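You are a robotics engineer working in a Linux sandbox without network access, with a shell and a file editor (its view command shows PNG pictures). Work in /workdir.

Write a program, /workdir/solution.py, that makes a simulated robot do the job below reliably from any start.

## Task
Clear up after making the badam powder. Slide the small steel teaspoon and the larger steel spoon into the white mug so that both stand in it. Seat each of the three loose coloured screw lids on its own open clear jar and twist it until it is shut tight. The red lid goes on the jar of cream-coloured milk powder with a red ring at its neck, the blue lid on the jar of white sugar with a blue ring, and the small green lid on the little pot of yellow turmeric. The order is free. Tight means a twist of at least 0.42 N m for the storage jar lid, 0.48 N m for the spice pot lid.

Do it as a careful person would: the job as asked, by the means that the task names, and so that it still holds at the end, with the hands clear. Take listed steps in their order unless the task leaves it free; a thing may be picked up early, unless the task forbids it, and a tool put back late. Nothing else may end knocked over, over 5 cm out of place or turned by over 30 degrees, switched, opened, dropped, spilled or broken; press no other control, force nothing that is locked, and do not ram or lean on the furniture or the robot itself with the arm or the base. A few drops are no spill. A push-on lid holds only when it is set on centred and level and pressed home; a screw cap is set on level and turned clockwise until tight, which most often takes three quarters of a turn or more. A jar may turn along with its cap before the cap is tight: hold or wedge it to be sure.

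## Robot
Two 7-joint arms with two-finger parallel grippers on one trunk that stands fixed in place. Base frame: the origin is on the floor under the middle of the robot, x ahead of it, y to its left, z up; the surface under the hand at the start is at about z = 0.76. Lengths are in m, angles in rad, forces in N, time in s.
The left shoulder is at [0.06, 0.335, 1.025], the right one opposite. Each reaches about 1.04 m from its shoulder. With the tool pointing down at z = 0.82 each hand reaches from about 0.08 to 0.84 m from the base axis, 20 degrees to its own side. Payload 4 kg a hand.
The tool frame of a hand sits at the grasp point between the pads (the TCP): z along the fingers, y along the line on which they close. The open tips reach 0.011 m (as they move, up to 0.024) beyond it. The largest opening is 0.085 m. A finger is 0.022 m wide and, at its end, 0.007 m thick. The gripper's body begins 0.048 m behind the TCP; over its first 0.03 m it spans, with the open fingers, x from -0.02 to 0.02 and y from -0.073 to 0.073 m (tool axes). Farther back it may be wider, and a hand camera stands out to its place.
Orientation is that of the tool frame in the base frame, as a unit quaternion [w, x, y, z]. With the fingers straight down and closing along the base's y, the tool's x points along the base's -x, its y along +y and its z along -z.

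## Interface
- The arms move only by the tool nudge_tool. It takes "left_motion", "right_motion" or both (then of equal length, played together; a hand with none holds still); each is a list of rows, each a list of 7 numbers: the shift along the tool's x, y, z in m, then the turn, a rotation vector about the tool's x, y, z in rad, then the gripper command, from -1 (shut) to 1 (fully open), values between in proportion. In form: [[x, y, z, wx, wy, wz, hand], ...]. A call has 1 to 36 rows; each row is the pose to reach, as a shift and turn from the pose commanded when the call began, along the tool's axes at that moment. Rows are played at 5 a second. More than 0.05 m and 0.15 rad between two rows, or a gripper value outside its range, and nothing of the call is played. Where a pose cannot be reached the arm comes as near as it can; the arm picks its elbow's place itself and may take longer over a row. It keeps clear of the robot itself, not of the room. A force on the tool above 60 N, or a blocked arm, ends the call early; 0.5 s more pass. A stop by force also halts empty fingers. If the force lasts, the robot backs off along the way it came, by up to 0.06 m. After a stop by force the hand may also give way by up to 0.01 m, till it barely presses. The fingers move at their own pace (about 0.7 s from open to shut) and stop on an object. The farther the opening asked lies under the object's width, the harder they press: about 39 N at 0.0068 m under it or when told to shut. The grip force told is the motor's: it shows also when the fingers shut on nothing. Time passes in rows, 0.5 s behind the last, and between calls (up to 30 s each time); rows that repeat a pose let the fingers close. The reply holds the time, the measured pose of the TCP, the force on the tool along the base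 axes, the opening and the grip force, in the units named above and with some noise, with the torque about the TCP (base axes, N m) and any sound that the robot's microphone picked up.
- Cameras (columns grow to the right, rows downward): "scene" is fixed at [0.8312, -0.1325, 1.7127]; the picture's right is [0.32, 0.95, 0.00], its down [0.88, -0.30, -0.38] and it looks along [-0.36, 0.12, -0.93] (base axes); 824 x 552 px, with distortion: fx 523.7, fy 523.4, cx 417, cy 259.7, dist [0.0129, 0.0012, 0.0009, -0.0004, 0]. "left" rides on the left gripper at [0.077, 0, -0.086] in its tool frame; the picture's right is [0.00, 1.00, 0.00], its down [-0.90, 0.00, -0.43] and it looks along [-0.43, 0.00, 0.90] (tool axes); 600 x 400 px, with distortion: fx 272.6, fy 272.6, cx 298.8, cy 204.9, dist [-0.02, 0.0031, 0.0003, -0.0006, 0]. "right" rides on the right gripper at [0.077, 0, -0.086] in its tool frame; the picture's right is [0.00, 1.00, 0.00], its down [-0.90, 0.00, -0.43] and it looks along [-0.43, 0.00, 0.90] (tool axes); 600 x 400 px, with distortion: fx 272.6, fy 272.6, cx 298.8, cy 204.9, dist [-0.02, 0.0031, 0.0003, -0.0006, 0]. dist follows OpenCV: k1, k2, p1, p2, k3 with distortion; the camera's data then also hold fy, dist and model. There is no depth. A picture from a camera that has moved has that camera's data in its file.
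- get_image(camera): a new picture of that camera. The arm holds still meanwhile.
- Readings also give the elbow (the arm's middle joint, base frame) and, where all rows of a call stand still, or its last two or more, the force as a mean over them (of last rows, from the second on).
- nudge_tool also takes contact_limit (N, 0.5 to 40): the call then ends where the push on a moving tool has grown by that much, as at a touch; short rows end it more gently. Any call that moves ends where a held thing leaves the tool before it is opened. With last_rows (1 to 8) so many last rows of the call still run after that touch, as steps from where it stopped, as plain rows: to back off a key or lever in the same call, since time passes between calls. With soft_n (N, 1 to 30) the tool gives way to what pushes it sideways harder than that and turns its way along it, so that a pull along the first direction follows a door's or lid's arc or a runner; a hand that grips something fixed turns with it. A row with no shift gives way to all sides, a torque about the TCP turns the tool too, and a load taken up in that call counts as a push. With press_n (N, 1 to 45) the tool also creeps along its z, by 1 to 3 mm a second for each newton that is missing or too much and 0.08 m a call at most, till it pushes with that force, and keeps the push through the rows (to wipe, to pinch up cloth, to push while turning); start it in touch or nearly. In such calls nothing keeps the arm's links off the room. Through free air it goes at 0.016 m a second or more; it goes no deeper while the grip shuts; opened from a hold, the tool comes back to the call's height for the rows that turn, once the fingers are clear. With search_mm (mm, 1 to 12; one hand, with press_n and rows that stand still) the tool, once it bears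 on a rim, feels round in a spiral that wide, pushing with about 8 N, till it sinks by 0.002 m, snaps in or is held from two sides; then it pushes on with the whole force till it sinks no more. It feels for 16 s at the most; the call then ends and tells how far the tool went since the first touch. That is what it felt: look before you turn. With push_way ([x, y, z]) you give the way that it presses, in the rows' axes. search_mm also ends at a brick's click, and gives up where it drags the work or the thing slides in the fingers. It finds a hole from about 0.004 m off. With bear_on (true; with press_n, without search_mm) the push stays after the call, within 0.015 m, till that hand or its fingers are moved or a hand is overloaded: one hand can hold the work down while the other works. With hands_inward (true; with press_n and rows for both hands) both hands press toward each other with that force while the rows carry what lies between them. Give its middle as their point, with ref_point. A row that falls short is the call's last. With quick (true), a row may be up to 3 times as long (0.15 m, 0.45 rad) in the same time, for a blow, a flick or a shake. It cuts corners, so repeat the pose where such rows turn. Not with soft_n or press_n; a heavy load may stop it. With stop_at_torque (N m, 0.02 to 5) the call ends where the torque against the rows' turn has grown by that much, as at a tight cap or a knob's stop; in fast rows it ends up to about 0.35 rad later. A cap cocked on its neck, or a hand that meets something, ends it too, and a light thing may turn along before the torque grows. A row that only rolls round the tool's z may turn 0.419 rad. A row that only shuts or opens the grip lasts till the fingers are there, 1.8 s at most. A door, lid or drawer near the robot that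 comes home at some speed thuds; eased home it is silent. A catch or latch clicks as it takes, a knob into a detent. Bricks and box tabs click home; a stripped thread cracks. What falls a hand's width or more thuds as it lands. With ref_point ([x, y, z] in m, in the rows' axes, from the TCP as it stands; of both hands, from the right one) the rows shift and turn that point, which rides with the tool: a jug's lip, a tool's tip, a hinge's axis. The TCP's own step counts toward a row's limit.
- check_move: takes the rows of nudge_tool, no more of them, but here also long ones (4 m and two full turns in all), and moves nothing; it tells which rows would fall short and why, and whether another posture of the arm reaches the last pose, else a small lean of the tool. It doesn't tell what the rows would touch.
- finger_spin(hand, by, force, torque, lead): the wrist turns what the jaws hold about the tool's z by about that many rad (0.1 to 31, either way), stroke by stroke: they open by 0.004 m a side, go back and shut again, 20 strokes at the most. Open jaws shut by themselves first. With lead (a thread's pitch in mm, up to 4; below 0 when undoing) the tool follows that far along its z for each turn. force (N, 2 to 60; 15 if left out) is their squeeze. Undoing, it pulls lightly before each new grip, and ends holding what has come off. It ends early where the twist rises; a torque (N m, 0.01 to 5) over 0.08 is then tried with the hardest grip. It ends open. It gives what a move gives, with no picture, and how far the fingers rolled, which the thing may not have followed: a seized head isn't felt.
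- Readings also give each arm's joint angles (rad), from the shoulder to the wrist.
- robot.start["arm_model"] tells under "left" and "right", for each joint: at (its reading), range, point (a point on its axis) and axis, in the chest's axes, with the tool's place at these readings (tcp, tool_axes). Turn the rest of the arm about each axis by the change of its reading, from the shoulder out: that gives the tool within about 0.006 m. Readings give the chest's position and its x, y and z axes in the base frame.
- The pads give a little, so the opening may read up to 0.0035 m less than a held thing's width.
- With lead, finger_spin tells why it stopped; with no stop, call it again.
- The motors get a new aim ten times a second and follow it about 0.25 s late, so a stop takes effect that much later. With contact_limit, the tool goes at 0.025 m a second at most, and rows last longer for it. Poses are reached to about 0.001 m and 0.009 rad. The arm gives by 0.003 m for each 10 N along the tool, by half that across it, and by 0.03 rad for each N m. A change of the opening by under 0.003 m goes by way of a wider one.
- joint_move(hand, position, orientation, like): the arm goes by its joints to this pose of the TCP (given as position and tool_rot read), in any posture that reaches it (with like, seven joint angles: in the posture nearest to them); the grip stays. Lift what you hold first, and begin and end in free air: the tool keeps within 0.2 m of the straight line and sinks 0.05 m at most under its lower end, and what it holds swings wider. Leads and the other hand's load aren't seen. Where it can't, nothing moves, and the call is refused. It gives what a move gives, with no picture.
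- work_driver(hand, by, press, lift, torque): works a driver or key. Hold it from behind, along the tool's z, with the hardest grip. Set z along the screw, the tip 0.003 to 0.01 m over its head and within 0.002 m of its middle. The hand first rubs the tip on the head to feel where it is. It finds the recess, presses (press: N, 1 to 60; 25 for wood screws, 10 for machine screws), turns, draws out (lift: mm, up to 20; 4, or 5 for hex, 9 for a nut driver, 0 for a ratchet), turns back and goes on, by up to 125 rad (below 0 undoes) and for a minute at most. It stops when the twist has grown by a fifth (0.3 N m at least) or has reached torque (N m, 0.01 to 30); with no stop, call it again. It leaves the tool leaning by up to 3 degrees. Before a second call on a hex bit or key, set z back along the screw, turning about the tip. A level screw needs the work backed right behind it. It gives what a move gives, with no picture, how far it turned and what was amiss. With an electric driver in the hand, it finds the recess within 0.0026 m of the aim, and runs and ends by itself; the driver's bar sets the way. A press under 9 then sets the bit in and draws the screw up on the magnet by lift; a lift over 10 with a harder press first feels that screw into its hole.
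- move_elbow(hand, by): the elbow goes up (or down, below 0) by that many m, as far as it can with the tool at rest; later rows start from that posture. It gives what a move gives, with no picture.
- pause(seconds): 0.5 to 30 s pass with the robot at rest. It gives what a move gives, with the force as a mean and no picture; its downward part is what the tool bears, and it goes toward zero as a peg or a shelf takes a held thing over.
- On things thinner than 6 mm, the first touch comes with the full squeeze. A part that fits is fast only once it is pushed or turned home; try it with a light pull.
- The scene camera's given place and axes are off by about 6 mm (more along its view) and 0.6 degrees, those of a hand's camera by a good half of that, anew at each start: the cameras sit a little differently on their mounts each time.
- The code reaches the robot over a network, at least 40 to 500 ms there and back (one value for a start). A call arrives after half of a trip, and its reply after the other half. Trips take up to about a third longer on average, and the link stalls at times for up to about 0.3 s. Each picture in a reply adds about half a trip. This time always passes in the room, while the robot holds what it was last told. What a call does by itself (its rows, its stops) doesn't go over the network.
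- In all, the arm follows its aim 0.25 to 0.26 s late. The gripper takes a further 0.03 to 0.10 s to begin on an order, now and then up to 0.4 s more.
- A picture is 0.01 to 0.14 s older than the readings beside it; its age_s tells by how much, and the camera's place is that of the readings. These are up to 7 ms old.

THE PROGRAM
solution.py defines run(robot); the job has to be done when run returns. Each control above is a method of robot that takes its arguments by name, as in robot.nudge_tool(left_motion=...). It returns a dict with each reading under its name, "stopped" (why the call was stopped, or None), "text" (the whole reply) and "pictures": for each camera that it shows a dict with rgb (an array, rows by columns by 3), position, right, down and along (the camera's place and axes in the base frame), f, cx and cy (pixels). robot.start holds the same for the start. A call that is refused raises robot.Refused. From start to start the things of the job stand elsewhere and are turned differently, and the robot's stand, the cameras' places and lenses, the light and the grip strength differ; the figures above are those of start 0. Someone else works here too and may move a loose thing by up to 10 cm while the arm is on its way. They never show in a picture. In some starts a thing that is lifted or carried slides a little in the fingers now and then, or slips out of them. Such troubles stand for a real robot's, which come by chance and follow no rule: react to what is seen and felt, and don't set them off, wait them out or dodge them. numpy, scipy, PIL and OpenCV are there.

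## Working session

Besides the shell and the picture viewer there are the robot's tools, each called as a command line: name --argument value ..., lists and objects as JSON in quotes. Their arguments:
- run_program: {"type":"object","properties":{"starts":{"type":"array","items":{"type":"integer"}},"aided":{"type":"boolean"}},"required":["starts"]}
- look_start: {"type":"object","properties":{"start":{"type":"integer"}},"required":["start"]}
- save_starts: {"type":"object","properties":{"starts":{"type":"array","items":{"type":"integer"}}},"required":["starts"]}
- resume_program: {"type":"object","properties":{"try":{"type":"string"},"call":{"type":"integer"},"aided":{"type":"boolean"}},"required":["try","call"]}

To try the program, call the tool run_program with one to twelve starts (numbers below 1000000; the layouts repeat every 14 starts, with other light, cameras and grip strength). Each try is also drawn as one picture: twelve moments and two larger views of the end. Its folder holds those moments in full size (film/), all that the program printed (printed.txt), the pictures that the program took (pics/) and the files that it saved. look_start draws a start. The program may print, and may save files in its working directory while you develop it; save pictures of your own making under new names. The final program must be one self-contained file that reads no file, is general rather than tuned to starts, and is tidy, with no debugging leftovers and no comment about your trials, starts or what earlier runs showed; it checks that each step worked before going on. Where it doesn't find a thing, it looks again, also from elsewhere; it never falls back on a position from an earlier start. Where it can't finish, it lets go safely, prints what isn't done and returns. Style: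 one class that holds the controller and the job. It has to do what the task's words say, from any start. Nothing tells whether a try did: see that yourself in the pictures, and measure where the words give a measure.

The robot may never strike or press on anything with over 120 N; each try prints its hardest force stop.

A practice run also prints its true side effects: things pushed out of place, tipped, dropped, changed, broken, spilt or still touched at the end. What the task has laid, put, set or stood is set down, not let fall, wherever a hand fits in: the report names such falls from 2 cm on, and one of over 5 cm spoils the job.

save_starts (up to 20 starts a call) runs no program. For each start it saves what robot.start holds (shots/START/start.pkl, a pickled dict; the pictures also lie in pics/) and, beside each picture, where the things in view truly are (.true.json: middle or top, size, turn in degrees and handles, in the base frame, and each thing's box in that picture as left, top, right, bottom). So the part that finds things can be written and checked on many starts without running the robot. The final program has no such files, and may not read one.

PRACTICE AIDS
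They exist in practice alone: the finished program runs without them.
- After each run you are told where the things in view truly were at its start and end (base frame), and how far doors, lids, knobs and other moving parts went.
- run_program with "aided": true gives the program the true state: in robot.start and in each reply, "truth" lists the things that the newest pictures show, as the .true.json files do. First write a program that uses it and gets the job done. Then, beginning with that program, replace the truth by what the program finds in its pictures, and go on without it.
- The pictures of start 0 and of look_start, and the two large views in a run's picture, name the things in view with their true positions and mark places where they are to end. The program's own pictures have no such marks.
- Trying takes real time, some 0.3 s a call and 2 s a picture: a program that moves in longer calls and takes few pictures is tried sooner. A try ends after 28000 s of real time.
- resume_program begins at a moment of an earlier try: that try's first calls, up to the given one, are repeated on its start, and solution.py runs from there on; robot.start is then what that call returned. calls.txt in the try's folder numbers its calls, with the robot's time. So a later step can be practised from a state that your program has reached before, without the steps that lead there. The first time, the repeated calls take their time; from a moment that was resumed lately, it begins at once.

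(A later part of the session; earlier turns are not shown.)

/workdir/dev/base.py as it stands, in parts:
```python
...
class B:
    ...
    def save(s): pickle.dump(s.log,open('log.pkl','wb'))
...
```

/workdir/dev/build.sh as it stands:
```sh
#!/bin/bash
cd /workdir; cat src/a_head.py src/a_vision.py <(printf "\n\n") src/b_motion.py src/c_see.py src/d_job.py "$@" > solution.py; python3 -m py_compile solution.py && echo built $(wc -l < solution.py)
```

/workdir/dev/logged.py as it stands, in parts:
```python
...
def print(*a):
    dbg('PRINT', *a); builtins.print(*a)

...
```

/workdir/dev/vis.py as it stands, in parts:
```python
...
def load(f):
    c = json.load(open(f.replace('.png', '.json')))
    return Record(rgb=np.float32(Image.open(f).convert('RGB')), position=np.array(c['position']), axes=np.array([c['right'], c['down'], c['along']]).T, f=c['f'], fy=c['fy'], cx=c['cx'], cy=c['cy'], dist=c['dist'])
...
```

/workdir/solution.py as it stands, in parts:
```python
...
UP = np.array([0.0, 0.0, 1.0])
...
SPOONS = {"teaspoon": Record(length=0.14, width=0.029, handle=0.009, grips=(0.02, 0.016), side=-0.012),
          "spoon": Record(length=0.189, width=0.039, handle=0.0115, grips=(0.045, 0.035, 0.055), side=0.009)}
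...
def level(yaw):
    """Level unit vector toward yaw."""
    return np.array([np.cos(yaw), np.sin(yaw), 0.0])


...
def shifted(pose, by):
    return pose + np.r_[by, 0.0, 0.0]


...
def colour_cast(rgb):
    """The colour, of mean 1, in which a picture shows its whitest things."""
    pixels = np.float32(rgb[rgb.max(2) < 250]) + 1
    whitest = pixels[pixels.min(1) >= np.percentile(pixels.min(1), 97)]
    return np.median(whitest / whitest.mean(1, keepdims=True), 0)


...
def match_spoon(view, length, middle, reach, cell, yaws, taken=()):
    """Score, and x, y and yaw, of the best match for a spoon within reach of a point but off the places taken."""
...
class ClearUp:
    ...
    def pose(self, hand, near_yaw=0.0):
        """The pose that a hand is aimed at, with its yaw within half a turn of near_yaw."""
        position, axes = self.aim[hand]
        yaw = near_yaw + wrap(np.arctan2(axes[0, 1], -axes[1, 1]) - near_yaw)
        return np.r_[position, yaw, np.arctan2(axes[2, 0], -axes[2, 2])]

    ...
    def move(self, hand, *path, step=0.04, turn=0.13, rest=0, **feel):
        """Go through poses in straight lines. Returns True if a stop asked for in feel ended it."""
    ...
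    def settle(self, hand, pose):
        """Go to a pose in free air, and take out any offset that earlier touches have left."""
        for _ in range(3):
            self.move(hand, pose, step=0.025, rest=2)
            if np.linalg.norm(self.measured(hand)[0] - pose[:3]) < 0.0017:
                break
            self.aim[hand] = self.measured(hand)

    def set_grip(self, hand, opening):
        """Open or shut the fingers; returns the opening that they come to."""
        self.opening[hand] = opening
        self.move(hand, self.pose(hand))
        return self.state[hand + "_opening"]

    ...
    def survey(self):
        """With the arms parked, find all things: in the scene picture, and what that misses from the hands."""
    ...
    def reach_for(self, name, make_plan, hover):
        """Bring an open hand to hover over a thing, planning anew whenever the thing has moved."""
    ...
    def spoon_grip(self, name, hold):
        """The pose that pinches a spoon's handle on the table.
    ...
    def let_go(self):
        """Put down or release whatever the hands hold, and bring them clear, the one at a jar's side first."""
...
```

View /tmp/ends.png

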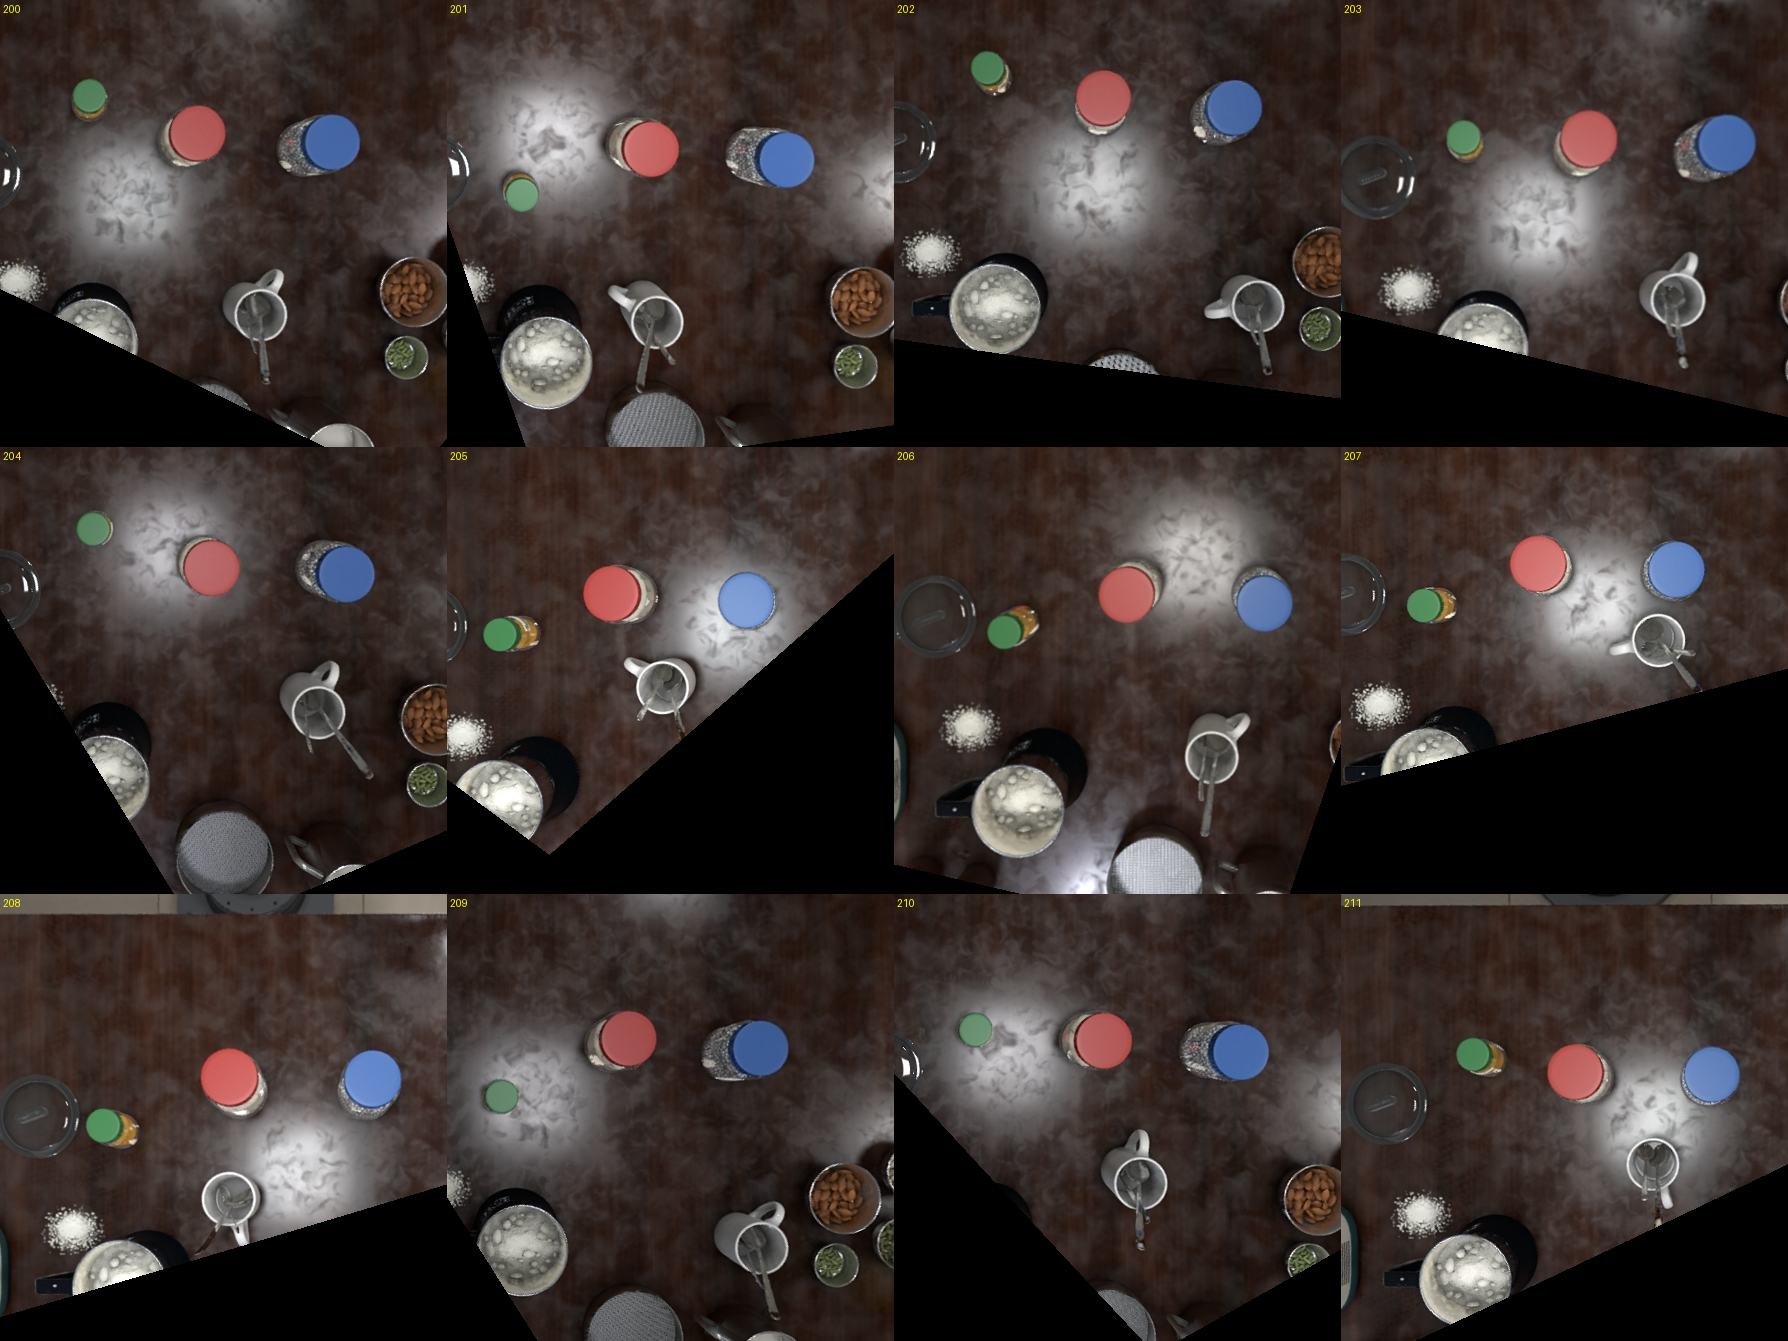

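```bash
cd /workdir; cat > dev/spoontrack.py <<'E'
"""Where each scene picture of a try shows the spoons. usage: spoontrack.py RUN_DIR..."""
import glob, json, sys, numpy as np
from PIL import Image
import importlib.util
from multiprocessing import Pool
spec = importlib.util.spec_from_file_location('s', '/workdir/runs/040_start200/solution.py'); s = importlib.util.module_from_spec(spec); spec.loader.exec_module(s)
def view(f):
    j = json.load(open(f[:-3] + 'json')); rgb = np.array(Image.open(f).convert('RGB'))
    return s.Record(rgb=np.float32(rgb / s.colour_cast(rgb)), position=np.array(j['position']), axes=np.array([j[a] for a in ('right', 'down', 'along')]).T, f=j['f'], fy=j.get('fy', j['f']), cx=j['cx'], cy=j['cy'], dist=j.get('dist', np.zeros(5)))
def one(d):
    out = ['== ' + d]; last = None
    for f in sorted(glob.glob(f'/workdir/runs/{d}/pics/*scene.png')):
        v = view(f); t = ''
        for n, sp in s.SPOONS.items():
            sc, p = s.match_spoon(v, sp.length, np.array([0.58, 0.08]), 0.3, 0.002, np.arange(120) * np.pi / 60)
            t += f'  {n} {p[0]:.3f} {p[1]:.3f} {np.degrees(p[2]):.0f} ({sc:.2f})' if sc > 0.42 else f'  {n} -'
        out.append(f.split('/')[-1][:3] + t)
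    return '\n'.join(out)
if __name__ == '__main__':
    with Pool(4) as p: print('\n'.join(p.map(one, sys.argv[1:])))
E
time python3 dev/spoontrack.py 040_start203 040_start207 040_start208 040_start209 040_start210 040_start211
```

```text
== 040_start203
000  teaspoon 0.455 0.099 111 (0.60)  spoon -
005  teaspoon 0.455 0.099 111 (0.54)  spoon -
042  teaspoon 0.455 0.099 111 (0.54)  spoon -
117  teaspoon 0.455 0.097 111 (0.52)  spoon -
189  teaspoon 0.455 0.097 111 (0.52)  spoon -
190  teaspoon 0.455 0.097 111 (0.51)  spoon -
217  teaspoon -  spoon -
218  teaspoon -  spoon -
219  teaspoon -  spoon -
239  teaspoon -  spoon 0.482 0.161 0 (0.44)
240  teaspoon -  spoon 0.482 0.161 0 (0.45)
268  teaspoon -  spoon -
269  teaspoon -  spoon -
326  teaspoon -  spoon -
== 040_start207
000  teaspoon 0.415 0.001 24 (0.59)  spoon 0.416 0.099 177 (0.62)
005  teaspoon 0.415 0.001 24 (0.59)  spoon 0.416 0.099 177 (0.63)
039  teaspoon 0.415 0.001 24 (0.59)  spoon 0.416 0.099 177 (0.63)
119  teaspoon 0.415 0.001 24 (0.59)  spoon 0.416 0.099 177 (0.63)
195  teaspoon 0.415 0.001 24 (0.59)  spoon 0.416 0.099 177 (0.63)
196  teaspoon 0.415 0.001 24 (0.59)  spoon 0.416 0.099 177 (0.63)
217  teaspoon 0.415 -0.061 15 (0.62)  spoon 0.416 0.099 177 (0.63)
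218  teaspoon 0.415 -0.061 15 (0.62)  spoon 0.416 0.099 177 (0.63)
246  teaspoon -  spoon 0.416 0.099 177 (0.62)
247  teaspoon -  spoon 0.416 0.099 177 (0.63)
248  teaspoon -  spoon 0.416 0.099 177 (0.63)
276  teaspoon -  spoon -
277  teaspoon -  spoon -
334  teaspoon -  spoon -
== 040_start208
000  teaspoon 0.555 0.057 93 (0.59)  spoon 0.530 0.173 0 (0.68)
005  teaspoon 0.555 0.057 93 (0.60)  spoon 0.530 0.173 0 (0.66)
037  teaspoon 0.555 0.057 93 (0.61)  spoon 0.530 0.173 0 (0.66)
129  teaspoon 0.555 0.057 93 (0.62)  spoon 0.530 0.173 0 (0.67)
199  teaspoon 0.555 0.057 93 (0.62)  spoon 0.530 0.173 0 (0.67)
200  teaspoon 0.555 0.057 93 (0.62)  spoon 0.530 0.173 0 (0.66)
227  teaspoon -  spoon 0.530 0.173 0 (0.66)
228  teaspoon -  spoon 0.532 0.173 0 (0.67)
229  teaspoon -  spoon 0.530 0.173 0 (0.66)
249  teaspoon -  spoon 0.528 0.244 18 (0.53)
250  teaspoon -  spoon 0.528 0.244 18 (0.53)
271  teaspoon -  spoon 0.522 0.261 33 (0.51)
272  teaspoon -  spoon 0.522 0.261 33 (0.51)
292  teaspoon -  spoon 0.498 0.287 42 (0.47)
370  teaspoon -  spoon 0.500 0.289 42 (0.47)
371  teaspoon -  spoon 0.498 0.287 42 (0.47)
402  teaspoon -  spoon -
403  teaspoon -  spoon -
== 040_start209
000  teaspoon -  spoon 0.456 0.145 -168 (0.42)
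005  teaspoon 0.429 -0.015 -54 (0.44)  spoon 0.458 0.145 -168 (0.47)
037  teaspoon 0.429 -0.015 -54 (0.44)  spoon 0.454 0.145 -168 (0.47)
117  teaspoon 0.429 -0.015 -54 (0.45)  spoon 0.458 0.145 -168 (0.47)
238  teaspoon 0.429 -0.015 -54 (0.44)  spoon 0.456 0.145 -168 (0.47)
239  teaspoon 0.429 -0.015 -54 (0.44)  spoon 0.454 0.145 -168 (0.47)
260  teaspoon 0.481 -0.075 -60 (0.58)  spoon 0.454 0.145 -168 (0.47)
261  teaspoon 0.481 -0.075 -60 (0.59)  spoon 0.454 0.145 -168 (0.46)
289  teaspoon -  spoon 0.454 0.145 -168 (0.47)
290  teaspoon -  spoon 0.454 0.145 -168 (0.47)
291  teaspoon -  spoon 0.454 0.145 -168 (0.47)
312  teaspoon -  spoon 0.472 0.143 -168 (0.44)
313  teaspoon -  spoon 0.472 0.143 -168 (0.45)
339  teaspoon -  spoon -
340  teaspoon -  spoon -
398  teaspoon -  spoon -
== 040_start210
000  teaspoon -  spoon 0.488 0.119 -168 (0.50)
005  teaspoon -  spoon 0.490 0.121 -168 (0.52)
042  teaspoon -  spoon 0.490 0.121 -168 (0.52)
125  teaspoon -  spoon 0.490 0.121 -168 (0.52)
201  teaspoon -  spoon 0.490 0.121 -168 (0.52)
202  teaspoon -  spoon 0.490 0.121 -168 (0.52)
223  teaspoon -  spoon 0.490 0.121 -168 (0.52)
227  teaspoon -  spoon 0.490 0.121 -168 (0.52)
255  teaspoon -  spoon 0.490 0.121 -168 (0.51)
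256  teaspoon -  spoon 0.490 0.121 -168 (0.52)
257  teaspoon -  spoon 0.490 0.121 -168 (0.52)
288  teaspoon -  spoon -
289  teaspoon -  spoon -
348  teaspoon -  spoon -
== 040_start211
000  teaspoon 0.475 -0.055 90 (0.69)  spoon 0.478 0.277 81 (0.44)
005  teaspoon 0.475 -0.055 90 (0.67)  spoon 0.478 0.277 81 (0.64)
039  teaspoon 0.475 -0.055 90 (0.67)  spoon 0.478 0.277 81 (0.64)
132  teaspoon 0.475 -0.055 90 (0.66)  spoon 0.478 0.277 81 (0.64)
204  teaspoon 0.475 -0.055 90 (0.67)  spoon 0.478 0.277 81 (0.64)
205  teaspoon 0.475 -0.055 90 (0.67)  spoon 0.478 0.277 81 (0.64)
233  teaspoon -  spoon 0.478 0.277 81 (0.63)
234  teaspoon -  spoon 0.478 0.277 81 (0.63)
235  teaspoon -  spoon 0.478 0.277 81 (0.63)
256  teaspoon -  spoon 0.558 0.257 75 (0.59)
257  teaspoon -  spoon 0.558 0.257 75 (0.59)
258  teaspoon -  spoon 0.558 0.257 75 (0.59)
287  teaspoon -  spoon -
288  teaspoon -  spoon -
359  teaspoon -  spoon -
real	2m20.773s
user	4m30.681s
sys	0m2.976s
```

```bash
cd /workdir; ls runs/040_start208/pics | grep png | awk -F_ '$1>=229 && $1<=295' | tr '\n' ' '; echo; sed -n 205,262p runs/040_start208/calls.txt | tr '\n' ';'; echo; ls runs/040_start210/pics | grep png | awk -F_ '$1>=200 && $1<=256' | tr '\n' ' '; echo;  ls runs/040_start203/pics | grep png | awk -F_ '$1>=217 && $1<=268' | tr '\n' ' '
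```

```text
229_scene.png 232_right.png 234_right.png 249_scene.png 250_scene.png 253_left.png 255_left.png 271_scene.png 272_scene.png 275_left.png 277_left.png 292_scene.png 295_right.png 
205 394.8 s nudge_tool;206 396.3 s nudge_tool;207 397.8 s nudge_tool;208 399.1 s nudge_tool;209 400.1 s nudge_tool;210 401.3 s nudge_tool;211 402.5 s nudge_tool;212 403.5 s nudge_tool;213 404.9 s nudge_tool;214 410.2 s joint_move;215 410.3 s get_image;216 415.0 s get_image;217 421.4 s joint_move;218 422.6 s nudge_tool;219 422.7 s get_image;220 424.9 s nudge_tool;221 425.0 s get_image;222 426.9 s nudge_tool;223 428.7 s nudge_tool;224 429.9 s nudge_tool;225 431.6 s nudge_tool;226 432.9 s nudge_tool;227 434.4 s nudge_tool;228 435.9 s nudge_tool;229 436.7 s nudge_tool;230 437.5 s nudge_tool;231 438.7 s nudge_tool;232 439.7 s nudge_tool;233 440.7 s nudge_tool;234 442.3 s nudge_tool;235 448.6 s joint_move;236 448.6 s get_image;237 453.2 s get_image;238 459.0 s joint_move;239 460.2 s nudge_tool;240 460.2 s get_image;241 462.6 s nudge_tool;242 462.6 s get_image;243 464.7 s nudge_tool;244 466.5 s nudge_tool;245 468.3 s nudge_tool;246 469.6 s nudge_tool;247 471.1 s nudge_tool;248 472.6 s nudge_tool;249 473.4 s nudge_tool;250 474.2 s nudge_tool;251 475.9 s nudge_tool;252 476.9 s nudge_tool;253 477.9 s nudge_tool;254 479.3 s nudge_tool;255 484.9 s joint_move;256 485.0 s get_image;257 494.4 s joint_move;258 495.8 s nudge_tool;259 495.9 s get_image;260 497.6 s nudge_tool;261 497.6 s get_image;262 497.8 s get_image;
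201_scene.png 202_scene.png 205_right.png 207_right.png 223_scene.png 225_left.png 227_scene.png 230_left.png 232_left.png 246_left.png 255_scene.png 256_scene.png 
217_scene.png 218_scene.png 219_scene.png 222_left.png 224_left.png 239_scene.png 240_scene.png 243_left.png 245_left.png 259_left.png 268_scene.png 
```

```bash
cd /workdir; python3 - <<'E'
from PIL import Image, ImageDraw
L=['208/234_right','208/255_left','208/277_left','210/207_right','210/225_left','210/232_left','203/224_left','203/243_left','203/245_left']
W=Image.new('RGB',(1800,1200))
for i,n in enumerate(L):
    a,b=n.split('/'); im=Image.open(f'runs/040_start{a}/pics/{b}.png').convert('RGB'); ImageDraw.Draw(im).text((3,3),n,fill=(255,255,0)); W.paste(im,(600*(i%3),400*(i//3)))
W.save('/tmp/m.png')
E
```

```text
(no output)
```

View /tmp/m.png

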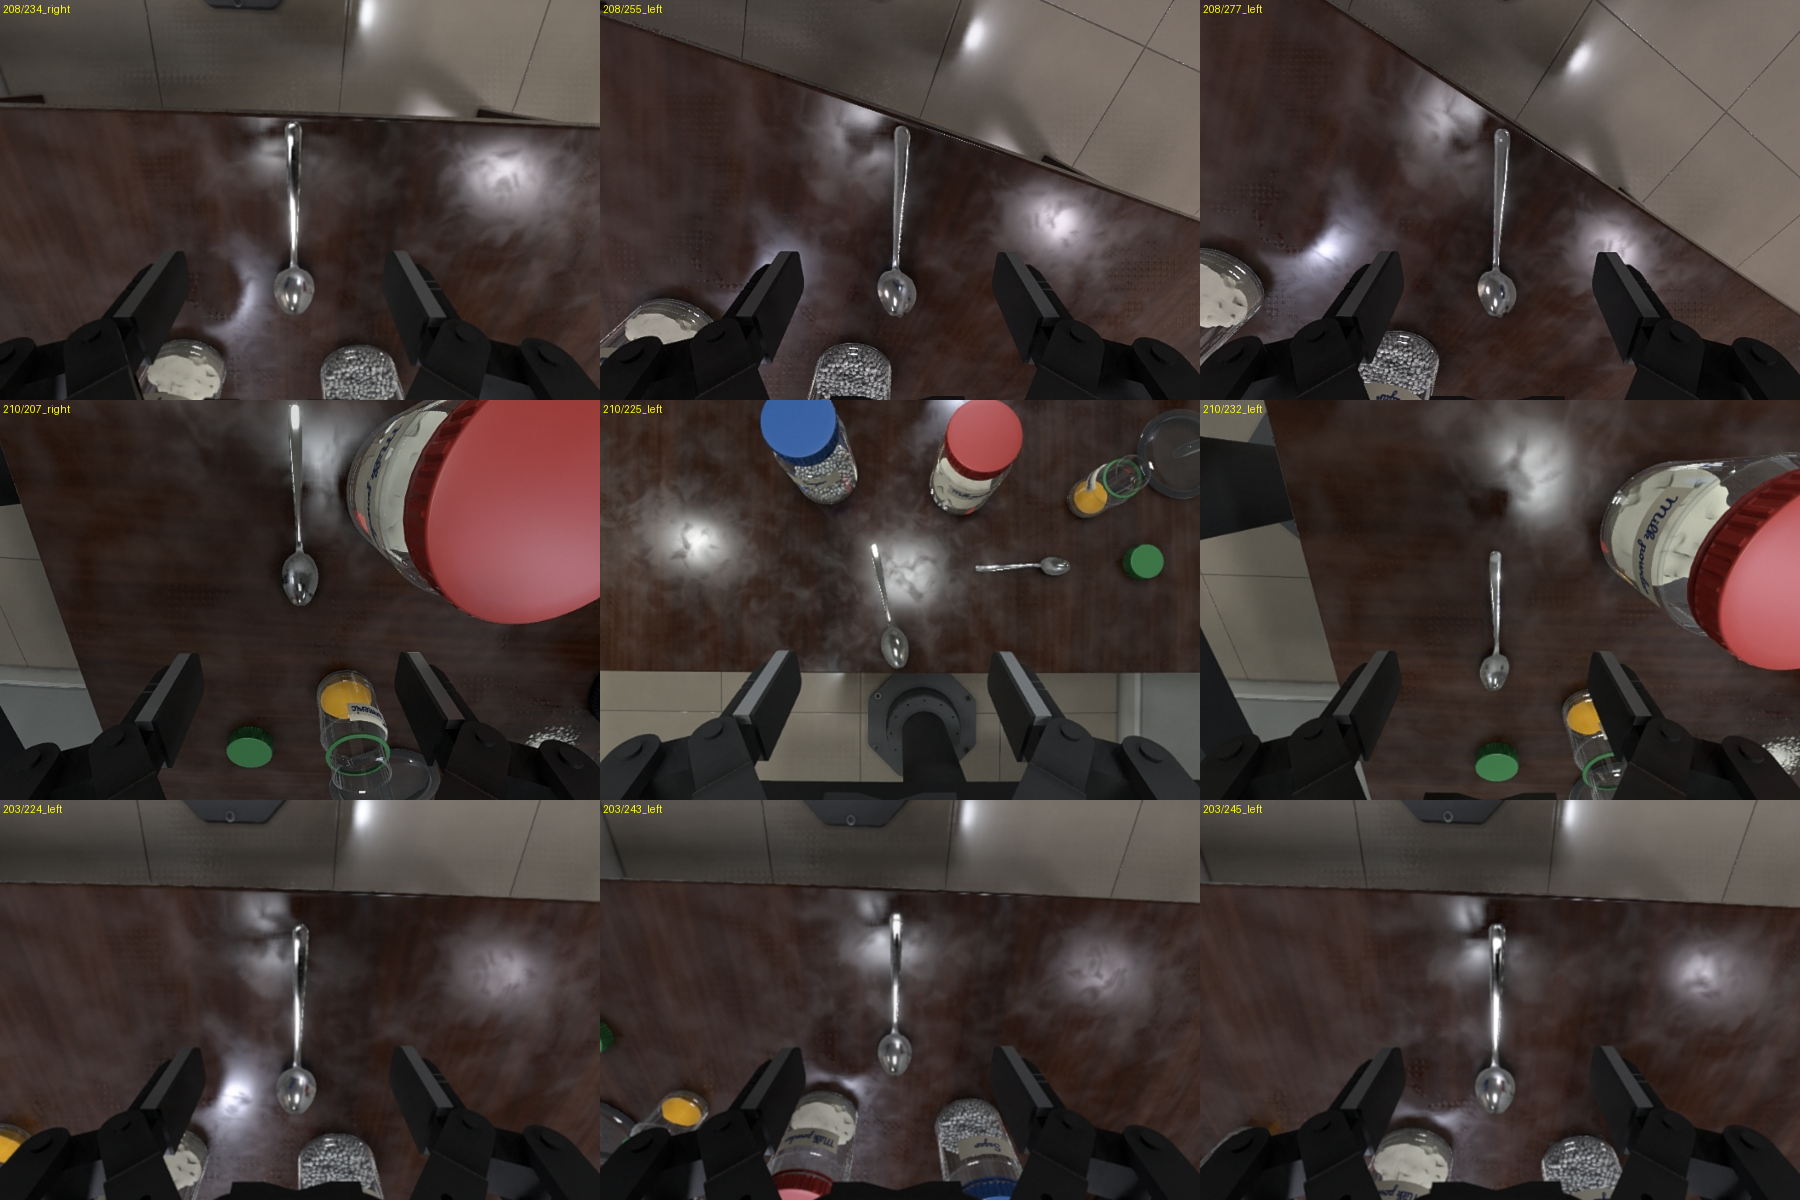

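```bash
cd /workdir; cat dev/edge2.py; cat dev/logged.py | head -90; cat dev/resume.py; cat dev/mkresume.py
```

```text
import re,glob,sys,collections
import numpy as np
rows=[]
for d in sorted(glob.glob('/workdir/runs/0*_start*')):
    if not any(d.split('/')[-1].startswith(a) for a in sys.argv[1:]): continue
    try: L=open(d+'/dbg.txt').read().split('\n')
    except: continue
    cur=None; k=0
    for l in L:
        m=re.search(r"^\[(\d+)\] (\S+) (\w+) \w p=\[([^\]]*)\] y=\S+ pi=(\S+).* o=(\S+) g=(\S+).*?\| (\w*spoon) (\[[^\]]*\]) y\S+ t(\S+)( in\[([^\]]*)\])?",l)
        if not m: continue
        n,t,pi,o,g,name,z,tilt=int(m.group(1)),float(m.group(2)),float(m.group(5)),float(m.group(6)),float(m.group(7)),m.group(8),eval(m.group(9))[2],float(m.group(10))
        held=m.group(11) and o>0.0015 and g>5
        if held and z>0.775:
            if not cur: cur=dict(t0=t,n=n,name=name,tilt=tilt,o0=o,g0=g,os=[],pi=pi)
            cur.update(o=o,g=g,t=t,inn=m.group(12)); cur['os'].append(o)
        elif cur:
            drop='left the tool' in l or (o<0.0015); k+=1
            if cur['o0']>0.0045 and abs(cur['pi'])<0.1:
                rows.append((cur['name'],cur['tilt'],'DROP' if drop else 'flip' if cur['o']<0.0045 else 'ok',cur['g0'],d.split('/')[-1],k,round(t-cur['t0'],1),cur['os'][:6]))
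            cur=None
for name in ('teaspoon','spoon'):
    for lo,hi in ((0,3),(3,7),(7,11),(11,14),(14,17),(17,90)):
        r=[x for x in rows if x[0]==name and lo<=x[1]<hi]
        print(name,lo,hi,dict(collections.Counter(x[2] for x in r)))
for x in sorted(rows):
    if x[2]!='ok': print(x)
print('by grip force');
for lo,hi in ((0,18),(18,24),(24,30),(30,60)):
    r=[x for x in rows if x[0]=='teaspoon' and lo<=x[3]<hi]; print(lo,hi,dict(collections.Counter(x[2] for x in r)))


import pickle, builtins, time
np.set_printoptions(precision=4, suppress=True, linewidth=200)
_f = open('dbg.txt', 'w')
def dbg(*a):
    _f.write(' '.join(map(str, a)) + '\n'); _f.flush()
def print(*a):
    dbg('PRINT', *a); builtins.print(*a)

class Logged(ClearUp):
    def __init__(self, robot):
        self.n = 0; self.npic = 0; self.log = []; self.true = {}; self.focus = []; self.tag = ''
        super().__init__(robot); self.take_truth(robot.start)
    def take_truth(self, r):
        T = r.get('truth') or []
        for kind, nm in (('storage jar', 'jar'), ('storage jar lid', 'lid')):
            L = sorted([t for t in T if t['name'] == kind and 'centre' in t], key=lambda t: t['centre'][1])
            for t in L:
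                known = [c for c in ('red', 'blue') if f'{c} {nm}' in self.true]
                c = None
                if len(L) == 2: c = ('red', 'blue')[L.index(t)]
                elif len(known) == 2: c = min(known, key=lambda c: np.linalg.norm(np.array(self.true[f'{c} {nm}']['centre']) - t['centre']))
                else: c = 'red' if t['centre'][1] < 0.1 else 'blue'
                self.true[f'{c} {nm}'] = t
        for t in T:
            n = {'spice pot': 'green jar', 'spice pot lid': 'green lid', 'spoon': 'spoon', 'teaspoon': 'teaspoon'}.get(t['name'])
            if n and 'centre' in t: self.true[n] = t
            if t['name'] == 'mug' and 'top' in t: self.true['mug'] = dict(t, centre=t['top'], tilt=0)
    def command(self, name, **k):
        try:
            stopped = super().command(name, **k)
        except RuntimeError as e:
            dbg('REFUSED', name, e); raise
        self.n += 1; r = self.state; self.take_truth(r)
        h = k.get('hand') or ('left' if 'left_motion' in k else 'right')
        p = np.array(r[h + '_position']); R = self.measured(h)[1]
        yaw = np.arctan2(R[0, 1], -R[1, 1]); pitch = np.arctan2(R[2, 0], -R[2, 2])
        ex = {a: b for a, b in k.items() if a in ('contact_limit', 'press_n', 'stop_at_torque')}
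        line = f"[{self.n}] {r['clock']:.1f} {name[:5]} {h[0]} p={p} y={yaw:.2f} pi={pitch:.2f} F={r[h+'_wrist_force']} T={r[h+'_wrist_torque']} o={r[h+'_opening']} g={r[h+'_grasp_force']} {ex or ''}"
        o = OTHER[h]
        if o in self.way_in: line += f" oF={r[o+'_wrist_force']} oT={r[o+'_wrist_torque'][2]} oo={r[o+'_opening']}"
        if name == 'joint_move': line += f" dq={np.abs(np.array(k['like'])-self.joints(h)).max():.2f}"
        for n in self.focus:
            t = self.true.get(n)
            if t: line += f" | {n} {t['centre']} y{t['yaw']} t{t['tilt']}" + (f" in{((np.array(t['centre'])-p)@R*1000).round(0)}" if h in self.load and 'jar' not in n and n != 'mug' else '')
        if stopped: line += ' stop' if 'asked' in stopped else ' STOP ' + stopped[:140]
        snd = [l for l in r['text'].split('\n') if 'sound' in l.lower() or 'heard' in l.lower()]
        dbg(line, *snd)
        self.log.append((self.n, name, {a: b for a, b in k.items() if 'motion' not in a}, {a: b for a, b in r.items() if a != 'pictures'}))
        return stopped
    def look(self, cam):
        class R:
            def get_image(_, camera):
                r = real.get_image(camera=camera); self.take_truth(r); return r
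        real = self.robot; self.robot = R()
        try: v = super().look(cam)
        finally: self.robot = real
        self.n += 1; self.npic += 1
        dbg(f'[{self.n}] picture {cam}')
        self.log.append((self.n, 'get_image', dict(camera=cam), dict(true=dict(self.true), state={a: b for a, b in self.state.items() if a not in ('pictures', 'truth')}, place=dict(self.place), mount=self.mount[cam].copy(), capped=set(self.capped))))
        return v
    def err(self, n, p):
        t = self.true.get(n.replace('jar', 'lid') if n.split()[0] in self.capped else n) or self.true.get(n.replace('ring', 'jar').replace('top', 'lid'))
        if p is None: return 'NONE'
        if not t: return f'{p}'
        return f"{((p[:2] - t['centre'][:2]) * 1000).round(1)}" + (f" a{np.degrees(wrap(p[2] - np.radians(t['yaw']))):.0f}" if n in SPOONS else '')
    def spot(self, view, name, middle, reach, whole=False):
        SC.clear(); p = super().spot(view, name, middle, reach, whole)
        dbg('     spot', name, reach, 'err', self.err(name, p), 'scores', np.round(SC, 2)); return p
    def find_held_lid(self, hand, colour, pitch):
        SC.clear(); on, p = super().find_held_lid(hand, colour, pitch); pos, ax = self.measured(hand); t = self.true.get(colour + ' lid')
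        dbg('     held', (on * 1000).round(1), round(p, 3), np.round(SC, 2), 'top', pos + ax @ on, 'err', t and ((pos + ax @ on - t['centre'] - UP * 0.0075) * 1000).round(1)); return on, p
    def calibrate_hand(self, hand):
        super().calibrate_hand(hand); n = self.calibrated[hand]; dbg('     mount', hand, (self.mount[hand] * 1000).round(1), n, self.err(n, self.place[n]))
    def close_jar(self, c):
        self.focus = [c + ' lid', c + ' jar']; dbg('=== jar', c); super().close_jar(c); dbg('=== DONE', c)
    def stand_spoon(self, n):
        self.focus = [n, 'mug']; dbg('=== spoon', n); super().stand_spoon(n); dbg('=== DONE', n)
    def mug_mouth(self):
        s = super().mug_mouth(); last = getattr(self, 'last_shade', None)
        dbg('     darker', s and last and np.mean(s.shade < 0.85 * last.shade)); self.last_shade = s; return s
    def lay_aside(self, n):
        dbg('--- aside', n); super().lay_aside(n); dbg('--- laid', self.err(n, self.place[n]))
    def shift_jar(self, c, goal):
        self.focus = [c + ' lid', c + ' jar', 'teaspoon']; dbg('--- shift', c, goal); super().shift_jar(c, goal); dbg('--- shifted')
    def reach_for(self, *a, **k):
        p = super().reach_for(*a, **k); dbg('     plan', {a: np.round(b, 3) for a, b in vars(p).items() if a in ('yaw', 'pitch', 'sweep', 'lean', 'askew', 'along', 'gap', 'cost')}, p.hand); return p
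    def work(self):
        try: super().work()


class Resumed(Logged):
    """Logged controller that can start in the middle of a try; places come from the truth."""
    def __init__(self, robot, start):
        if 'arm_model' not in robot.start:
            robot.start['arm_model'] = pickle.load(open(f'/workdir/shots/{start}/start.pkl', 'rb'))['arm_model']
        super().__init__(robot)
    def sync(self):
        self.look('scene')
        for n, t in self.true.items():
            self.place[n] = np.r_[t['centre'][:2], np.radians(t['yaw'])] if n in SPOONS else np.array(t['centre'][:2])
    def both(self, tag=''):
        s = self.state
        dbg('      ', tag, *[f"{h[0]}: p={np.array(s[h+'_position'])} F={s[h+'_wrist_force']} T={s[h+'_wrist_torque']}" for h in OTHER])
"""usage: mkresume.py run call done,jobs  -> writes /tmp/rs.py with a run() that restores the controller's state"""
import sys,pickle,re,numpy as np
from PIL import Image
exec(open('/workdir/dev/offline.py').read().split("def truth_places")[0].split("\n",1)[1])
run,call=sys.argv[1],int(sys.argv[2]); done=set(sys.argv[3].split(','))-{''}
log=pickle.load(open(f'/workdir/runs/{run}/log.pkl','rb')); mount={}; bare={}; place={}
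for n,name,k,r in log:
    if name=='get_image':
        if n<=call+2: place=r['place']; capped=r['capped']
        mount[k['camera']]=r['mount'].tolist()
        for a,p in r['place'].items():
            if a.endswith('lid'): bare.setdefault(a,p.tolist())
cast={c:colour_cast(np.array(Image.open(f'/workdir/runs/{run}/pics/000_{c}.png').convert('RGB'))).tolist() for c in CAMERAS}
start=int(run.split('start')[1])%14
open('/tmp/rs.py','w').write(f'''

def run(robot):
    robot.start.setdefault('pictures', {{}})
    for cam in CAMERAS: robot.start['pictures'][cam] = dict(rgb=np.full((4, 4, 3), 100, np.uint8))
    c = Resumed(robot, {start})
    arr = lambda d: {{k: np.array(v) for k, v in d.items()}}
    c.mount, c.cast, c.bare = arr({mount}), arr({cast}), arr({bare})
    c.place = arr({ {k:v.tolist() for k,v in place.items() if k not in SPOONS} })
    c.calibrated = {{'left': 'blue lid', 'right': 'red lid'}}
    c.opening = {{h: min(0.085, c.state[h + '_opening']) for h in OTHER}}
    c.done, c.capped = set({sorted(done)}), set({sorted(capped)})
    c.work()
''')
```

```bash
cd /workdir; for d in runs/036_start*; do echo $d $(grep -c "PRINT Setback" $d/dbg.txt) $(grep -B12 -m1 "=== spoon teaspoon" $d/dbg.txt | grep -o "^\[[0-9]*\] .\{14\}" | tr '\n' ' '); done; python3 dev/edge2.py 02 03 | head -70; sed -n 90,120p dev/logged.py
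```

```text
runs/036_start134 0
runs/036_start135 1
runs/036_start136 1
runs/036_start137 1
runs/036_start138 1
runs/036_start139 0
runs/036_start141 2 [167] 396.0 joint l
runs/036_start142 1
runs/036_start143 0
runs/036_start144 0
runs/036_start145 2
runs/036_start154 10
teaspoon 0 3 {'ok': 47, 'DROP': 7}
teaspoon 3 7 {'ok': 6, 'flip': 1, 'DROP': 3}
teaspoon 7 11 {'flip': 1, 'DROP': 1, 'ok': 2}
teaspoon 11 14 {}
teaspoon 14 17 {'DROP': 1, 'flip': 1}
teaspoon 17 90 {'flip': 1, 'DROP': 6, 'ok': 1}
spoon 0 3 {'ok': 54, 'DROP': 2}
spoon 3 7 {'ok': 9, 'DROP': 1}
spoon 7 11 {}
spoon 11 14 {'ok': 1}
spoon 14 17 {'ok': 1, 'flip': 4}
spoon 17 90 {'flip': 3, 'ok': 1, 'DROP': 1}
('spoon', 0.0, 'DROP', 22.9, '027_start120', 2, 5.1, [0.0114, 0.0114])
('spoon', 1.0, 'DROP', 39.1, '022_start6', 2, 5.7, [0.0117, 0.0117])
('spoon', 4.0, 'DROP', 43.9, '026_start126', 3, 2.3, [0.0118])
('spoon', 14.0, 'flip', 23.9, '025_start113', 3, 32.6, [0.0114, 0.0114, 0.0114, 0.0114, 0.0114, 0.0114])
('spoon', 14.0, 'flip', 25.4, '026_start113', 2, 28.5, [0.0111, 0.0111, 0.0027, 0.0027, 0.0027, 0.0027])
('spoon', 14.0, 'flip', 25.7, '025_start113', 2, 67.3, [0.0112, 0.0027, 0.0027, 0.0027, 0.0027, 0.0027])
('spoon', 14.0, 'flip', 43.9, '026_start126', 8, 25.1, [0.0108, 0.0108, 0.0108, 0.0108, 0.0026, 0.0026])
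('spoon', 17.0, 'DROP', 31.9, '027_start129', 2, 5.7, [0.0067, 0.0063])
('spoon', 17.0, 'flip', 25.1, '023_start101', 2, 19.8, [0.0111, 0.0111, 0.0027, 0.0027, 0.0027])
('spoon', 17.0, 'flip', 27.3, '026_start126', 5, 14.7, [0.0111, 0.0032, 0.0032, 0.0032])
('spoon', 17.0, 'flip', 42.9, '022_start6', 3, 16.5, [0.0116, 0.0116, 0.0029, 0.0029, 0.0029])
('teaspoon', 0.0, 'DROP', 16.5, '027_start133', 1, 2.1, [0.0093])
('teaspoon', 0.0, 'DROP', 21.3, '022_start13', 1, 5.5, [0.0094, 0.0094])
('teaspoon', 0.0, 'DROP', 28.6, '036_start142', 1, 2.5, [0.0092])
('teaspoon', 2.0, 'DROP', 15.8, '026_start120', 1, 6.2, [0.0094, 0.0094])
('teaspoon', 2.0, 'DROP', 16.7, '036_start145', 1, 8.4, [0.0092, 0.0089, 0.0083])
('teaspoon', 2.0, 'DROP', 26.7, '038_start135', 2, 2.4, [0.0094])
('teaspoon', 2.0, 'DROP', 34.1, '025_start117', 1, 1.9, [0.0094])
('teaspoon', 5.0, 'DROP', 29.2, '026_start126', 4, 2.3, [0.0093])
('teaspoon', 5.0, 'DROP', 29.2, '027_start126', 3, 4.4, [0.0095, 0.0095])
('teaspoon', 5.0, 'DROP', 30.5, '026_start126', 7, 18.0, [0.0092, 0.0092, 0.0092, 0.0088, 0.0088])
('teaspoon', 5.0, 'flip', 25.6, '026_start124', 1, 17.1, [0.0091, 0.0091, 0.0091, 0.0091, 0.0028])
('teaspoon', 7.0, 'flip', 26.6, '023_start106', 1, 15.5, [0.0093, 0.0093, 0.0093, 0.0093, 0.0026])
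('teaspoon', 8.0, 'DROP', 18.3, '027_start133', 3, 3.6, [0.0091, 0.0091])
('teaspoon', 16.0, 'DROP', 13.6, '027_start121', 1, 4.3, [0.0089, 0.0089])
('teaspoon', 16.0, 'flip', 25.2, '037_start154', 2, 13.7, [0.0087, 0.0033, 0.0033, 0.0033])
('teaspoon', 17.0, 'DROP', 15.9, '025_start112', 1, 1.3, [0.0089])
('teaspoon', 17.0, 'DROP', 19.0, '036_start141', 2, 17.3, [0.0095, 0.0095, 0.0095, 0.0095])
('teaspoon', 18.0, 'DROP', 15.3, '023_start104', 1, 14.4, [0.0091, 0.0091, 0.0091, 0.0088])
('teaspoon', 18.0, 'DROP', 21.3, '025_start104', 1, 1.6, [0.0093])
('teaspoon', 18.0, 'flip', 18.2, '022_start12', 1, 14.9, [0.0095, 0.0095, 0.0095, 0.0095, 0.0038])
('teaspoon', 20.0, 'DROP', 21.6, '025_start117', 2, 4.7, [0.0093, 0.0088])
('teaspoon', 21.0, 'DROP', 19.8, '027_start133', 4, 7.0, [0.0088, 0.0088])
('teaspoon', 176.0, 'DROP', 19.8, '022_start13', 3, 1.9, [0.0088])
('teaspoon', 176.0, 'DROP', 30.2, '039_start136', 2, 3.1, [0.0088])
by grip force
0 18 {'ok': 18, 'DROP': 6}
18 24 {'ok': 15, 'flip': 1, 'DROP': 7}
24 30 {'ok': 20, 'flip': 3, 'DROP': 4}
30 60 {'ok': 10, 'DROP': 3}
        try: super().work()
        finally: pickle.dump(self.log, open('log.pkl', 'wb')); dbg('cpu', time.process_time())
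SC = []
def _wrapf(f, i):
    def g(*a, **k):
        r = f(*a, **k); SC.append(float(r[i])); return r
    return g
_mc = match_circle
def match_circle(*a):
    r = _mc(*a); SC.append(float(r[0][0])); return r
match_spoon, fit_circle = _wrapf(match_spoon, 0), _wrapf(fit_circle, 1)

def run(robot):
    Logged(robot).work()
```

```bash
cd /workdir; cp solution.py final_040.py; grep -n -B40 -m1 "=== spoon teaspoon" runs/036_start139/dbg.txt | grep "\[[0-9]*\] " | grep -v spot | cut -c1-120 | tail -5
cat > dev/tsq.py <<'E'


class Squeeze(Resumed):
    def pinch(self, name, aside, under):
        hold = self.reach_for(name, self.plan_spoon, hover=0.11)
        t = self.true[name]; self.place[name] = np.r_[t['centre'][:2], np.radians(t['yaw'])]
        hand, grip = hold.hand, self.spoon_grip(name, hold)
        return hold, hand, grip
    def down(self, name, hold, aside, spares):
        hand = hold.hand
        t = self.true[name]; self.place[name] = np.r_[t['centre'][:2], np.radians(t['yaw'])]
        grip = self.spoon_grip(name, hold); grip = shifted(grip, aside * level(grip[3] + np.pi / 2))
        self.set_grip(hand, hold.opening)
        self.settle(hand, shifted(grip, UP * 0.02))
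        self.move(hand, shifted(grip, -UP * 0.008), contact_limit=2)
        for spare in spares:
            with suppress(RuntimeError):
                self.set_grip(hand, max(0, hold.width + spare))
        return grip
    def up(self, hold, grip):
        with suppress(RuntimeError): self.set_grip(hold.hand, hold.opening)
        self.move(hold.hand, shifted(grip, UP * 0.025), step=0.01)
    def work(self):
        self.let_go(); self.survey()
        for name in ('teaspoon', 'spoon'):
            self.focus = [name]
            hold = self.reach_for(name, self.plan_spoon, hover=0.11); hand = hold.hand
            for i, under in enumerate((0.001, 0.009, 0.002, 0.001, 0.009, 0.002)):
                dbg('=== ROUND', i)
                try:
                    for k in range(3):
                        if 12 < self.true[name]['tilt'] < 30: break
                        self.up(hold, self.down(name, hold, 0.006 * (-1) ** (i + k), (0.008, 0.001)))
                    t0 = self.true[name]['tilt']
                    grip = self.down(name, hold, 0, (0.008, 0.003, -0.001) + ((-under,) if under > 0.001 else ()))
                    ts = [self.true[name]['tilt']]; g = self.state[hand + '_grasp_force']
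                    here = self.pose(hand); inn = []
                    with suppress(RuntimeError):
                        self.move(hand, shifted(here, UP * 0.018), step=0.006)
                        for k in range(6):
                            ts.append(self.true[name]['tilt']); inn.append(round(self.true[name]['centre'][2] - 0.76, 3))
                            self.move(hand, shifted(here, UP * 0.03), shifted(here, UP * 0.018), step=0.012, rest=10)
                    print('ROUND', i, name, 'under', under, 'g', g, 'tilt', t0, ts, 'z', inn, self.state[hand + '_opening'])
                    with suppress(RuntimeError): self.move(hand, shifted(here, UP * 0.001), step=0.005)
                    self.up(hold, grip)
                except RuntimeError as e: print('ROUND', i, name, e)
            self.let_go()
E
```

```text
223-[157] 311.0 nudge l p=[0.6818 0.1508 0.9267] y=-0.82 pi=0.00 F=[0.2, 0.4, -0.2] T=[-0.03, 0.0, 0.02] o=0.085 g=0.1  
225-[158] 312.3 nudge l p=[0.6817 0.152  0.9676] y=-0.82 pi=0.01 F=[-0.2, -0.1, -0.5] T=[-0.01, -0.01, -0.04] o=0.085 g=
226-[159] 313.4 nudge l p=[0.6832 0.151  0.9904] y=-0.82 pi=0.01 F=[0.9, -0.9, 0.2] T=[0.0, 0.01, 0.02] o=0.085 g=0.2  |
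227-[160] 317.9 joint l p=[0.3096 0.4528 1.0597] y=-0.00 pi=0.25 F=[0.2, -0.7, 0.9] T=[0.02, -0.01, -0.01] o=0.085 g=0.0
228-[161] picture scene
```

```bash
cd /workdir/dev; python3 mkresume.py 036_start139 160 red,blue; sed -i 's/c = Resumed(/c = Squeeze(/' /tmp/rs.py; ./build.sh dev/logged.py dev/resume.py dev/tsq.py /tmp/rs.py
```

```text
built 1710
```

resume_program --try "036_start139" --call 160 --aided true

```text
start 139: the program ran to its end; ended at 972 s after 362 calls; force stops 0; side effects: none; picture: runs/041_start139/film.png
truly, at the start (base frame, m): teaspoon middle [0.429, -0.019, 0.767], turned -60.0 degrees; mug top [0.981, 0.165, 0.767], turned 144.0 degrees; spoon middle [0.453, 0.14, 0.769], turned -168.0 degrees; storage jar middle [0.67, -0.05, 0.821], turned -90.0 degrees; storage jar middle [0.68, 0.15, 0.821], turned -90.0 degrees; spice pot middle [0.745, -0.233, 0.804], turned -127.0 degrees; storage jar lid middle [0.53, 0.25, 0.767], turned -90.0 degrees; storage jar lid middle [0.5, -0.17, 0.767], turned -90.0 degrees; spice pot lid middle [0.55, -0.32, 0.767], turned -90.0 degrees; big grinder jar lid middle [0.721, -0.396, 0.78], turned -70.0 degrees
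truly, at the end (base frame, m): teaspoon middle [0.441, -0.009, 0.767], turned -43.0 degrees; mug top [0.981, 0.165, 0.767], turned 144.0 degrees; spoon middle [0.457, 0.13, 0.769], turned -172.0 degrees; storage jar middle [0.67, -0.043, 0.821], turned -93.0 degrees; storage jar middle [0.682, 0.152, 0.821], turned -88.0 degrees; spice pot middle [0.745, -0.233, 0.804], turned -127.0 degrees; spice pot lid middle [0.55, -0.32, 0.767], turned -90.0 degrees
truly, parts that move: kitchen scale tare button slides from 0 (shut) to 2 (open) mm: -0 at the start, -0 to -0 on the way, -0 at the end; dial turns from 0 (shut) to 355 (open) degrees: 0 at the start, 0 to 0 on the way, 0 at the end; mixer speed dial turns from 0 (shut) to 120 (open) degrees: 0 at the start, 0 to 0 on the way, 0 at the end
ROUND 0 teaspoon under 0.001 g 0.0 tilt 13 [18, 18, 20, 20, 20, 20, 20] z [0.024, 0.023, 0.023, 0.022, 0.023, 0.023] 0.0092
ROUND 1 teaspoon under 0.009 g 7.4 tilt 18 [18, 18, 18, 18, 18, 18, 18] z [0.026, 0.026, 0.025, 0.025, 0.025, 0.025] 0.0094
ROUND 2 teaspoon under 0.002 g 10.1 tilt 18 [17, 17, 17, 17, 17, 17, 17] z [0.024, 0.024, 0.024, 0.024, 0.024, 0.025] 0.009
ROUND 3 teaspoon under 0.001 g 6.0 tilt 18 [18, 18, 18, 18, 18, 18, 18] z [0.025, 0.025, 0.024, 0.024, 0.024, 0.025] 0.0094
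ROUND 4 teaspoon under 0.009 g 36.1 tilt 18 [18, 87, 88, 88, 88, 88, 88] z [0.022, 0.022, 0.021, 0.02, 0.022, 0.022] 0.0028
ROUND 5 teaspoon under 0.002 g 11.1 tilt 13 [15, 16, 17, 17, 17, 17, 17] z [0.025, 0.026, 0.025, 0.024, 0.025, 0.025] 0.0084
ROUND 0 spoon under 0.001 g 0.0 tilt 4 [4] z [] 0.0116
ROUND 1 spoon under 0.009 g 39.1 tilt 0 [0, 0, 0, 0, 0, 0, 0] z [0.026, 0.024, 0.025, 0.024, 0.025, 0.025] 0.0116
ROUND 2 spoon under 0.002 g 10.8 tilt 4 [4, 4, 8, 8, 8, 8, 8] z [0.023, 0.018, 0.018, 0.018, 0.017, 0.017] 0.0114
ROUND 3 spoon under 0.001 g 3.5 tilt 0 [0, 7, 8, 9, 9, 10, 10] z [0.017, 0.017, 0.018, 0.018, 0.018, 0.018] 0.0118
ROUND 4 spoon under 0.009 g 34.1 tilt 14 [14, 14, 14, 14, 14, 14, 14] z [0.026, 0.025, 0.024, 0.024, 0.025, 0.025] 0.0116
ROUND 5 spoon under 0.002 g 17.2 tilt 0 [0, 0, 0, 0, 0, 0, 0] z [0.026, 0.025, 0.026, 0.025, 0.025, 0.025] 0.0118
```

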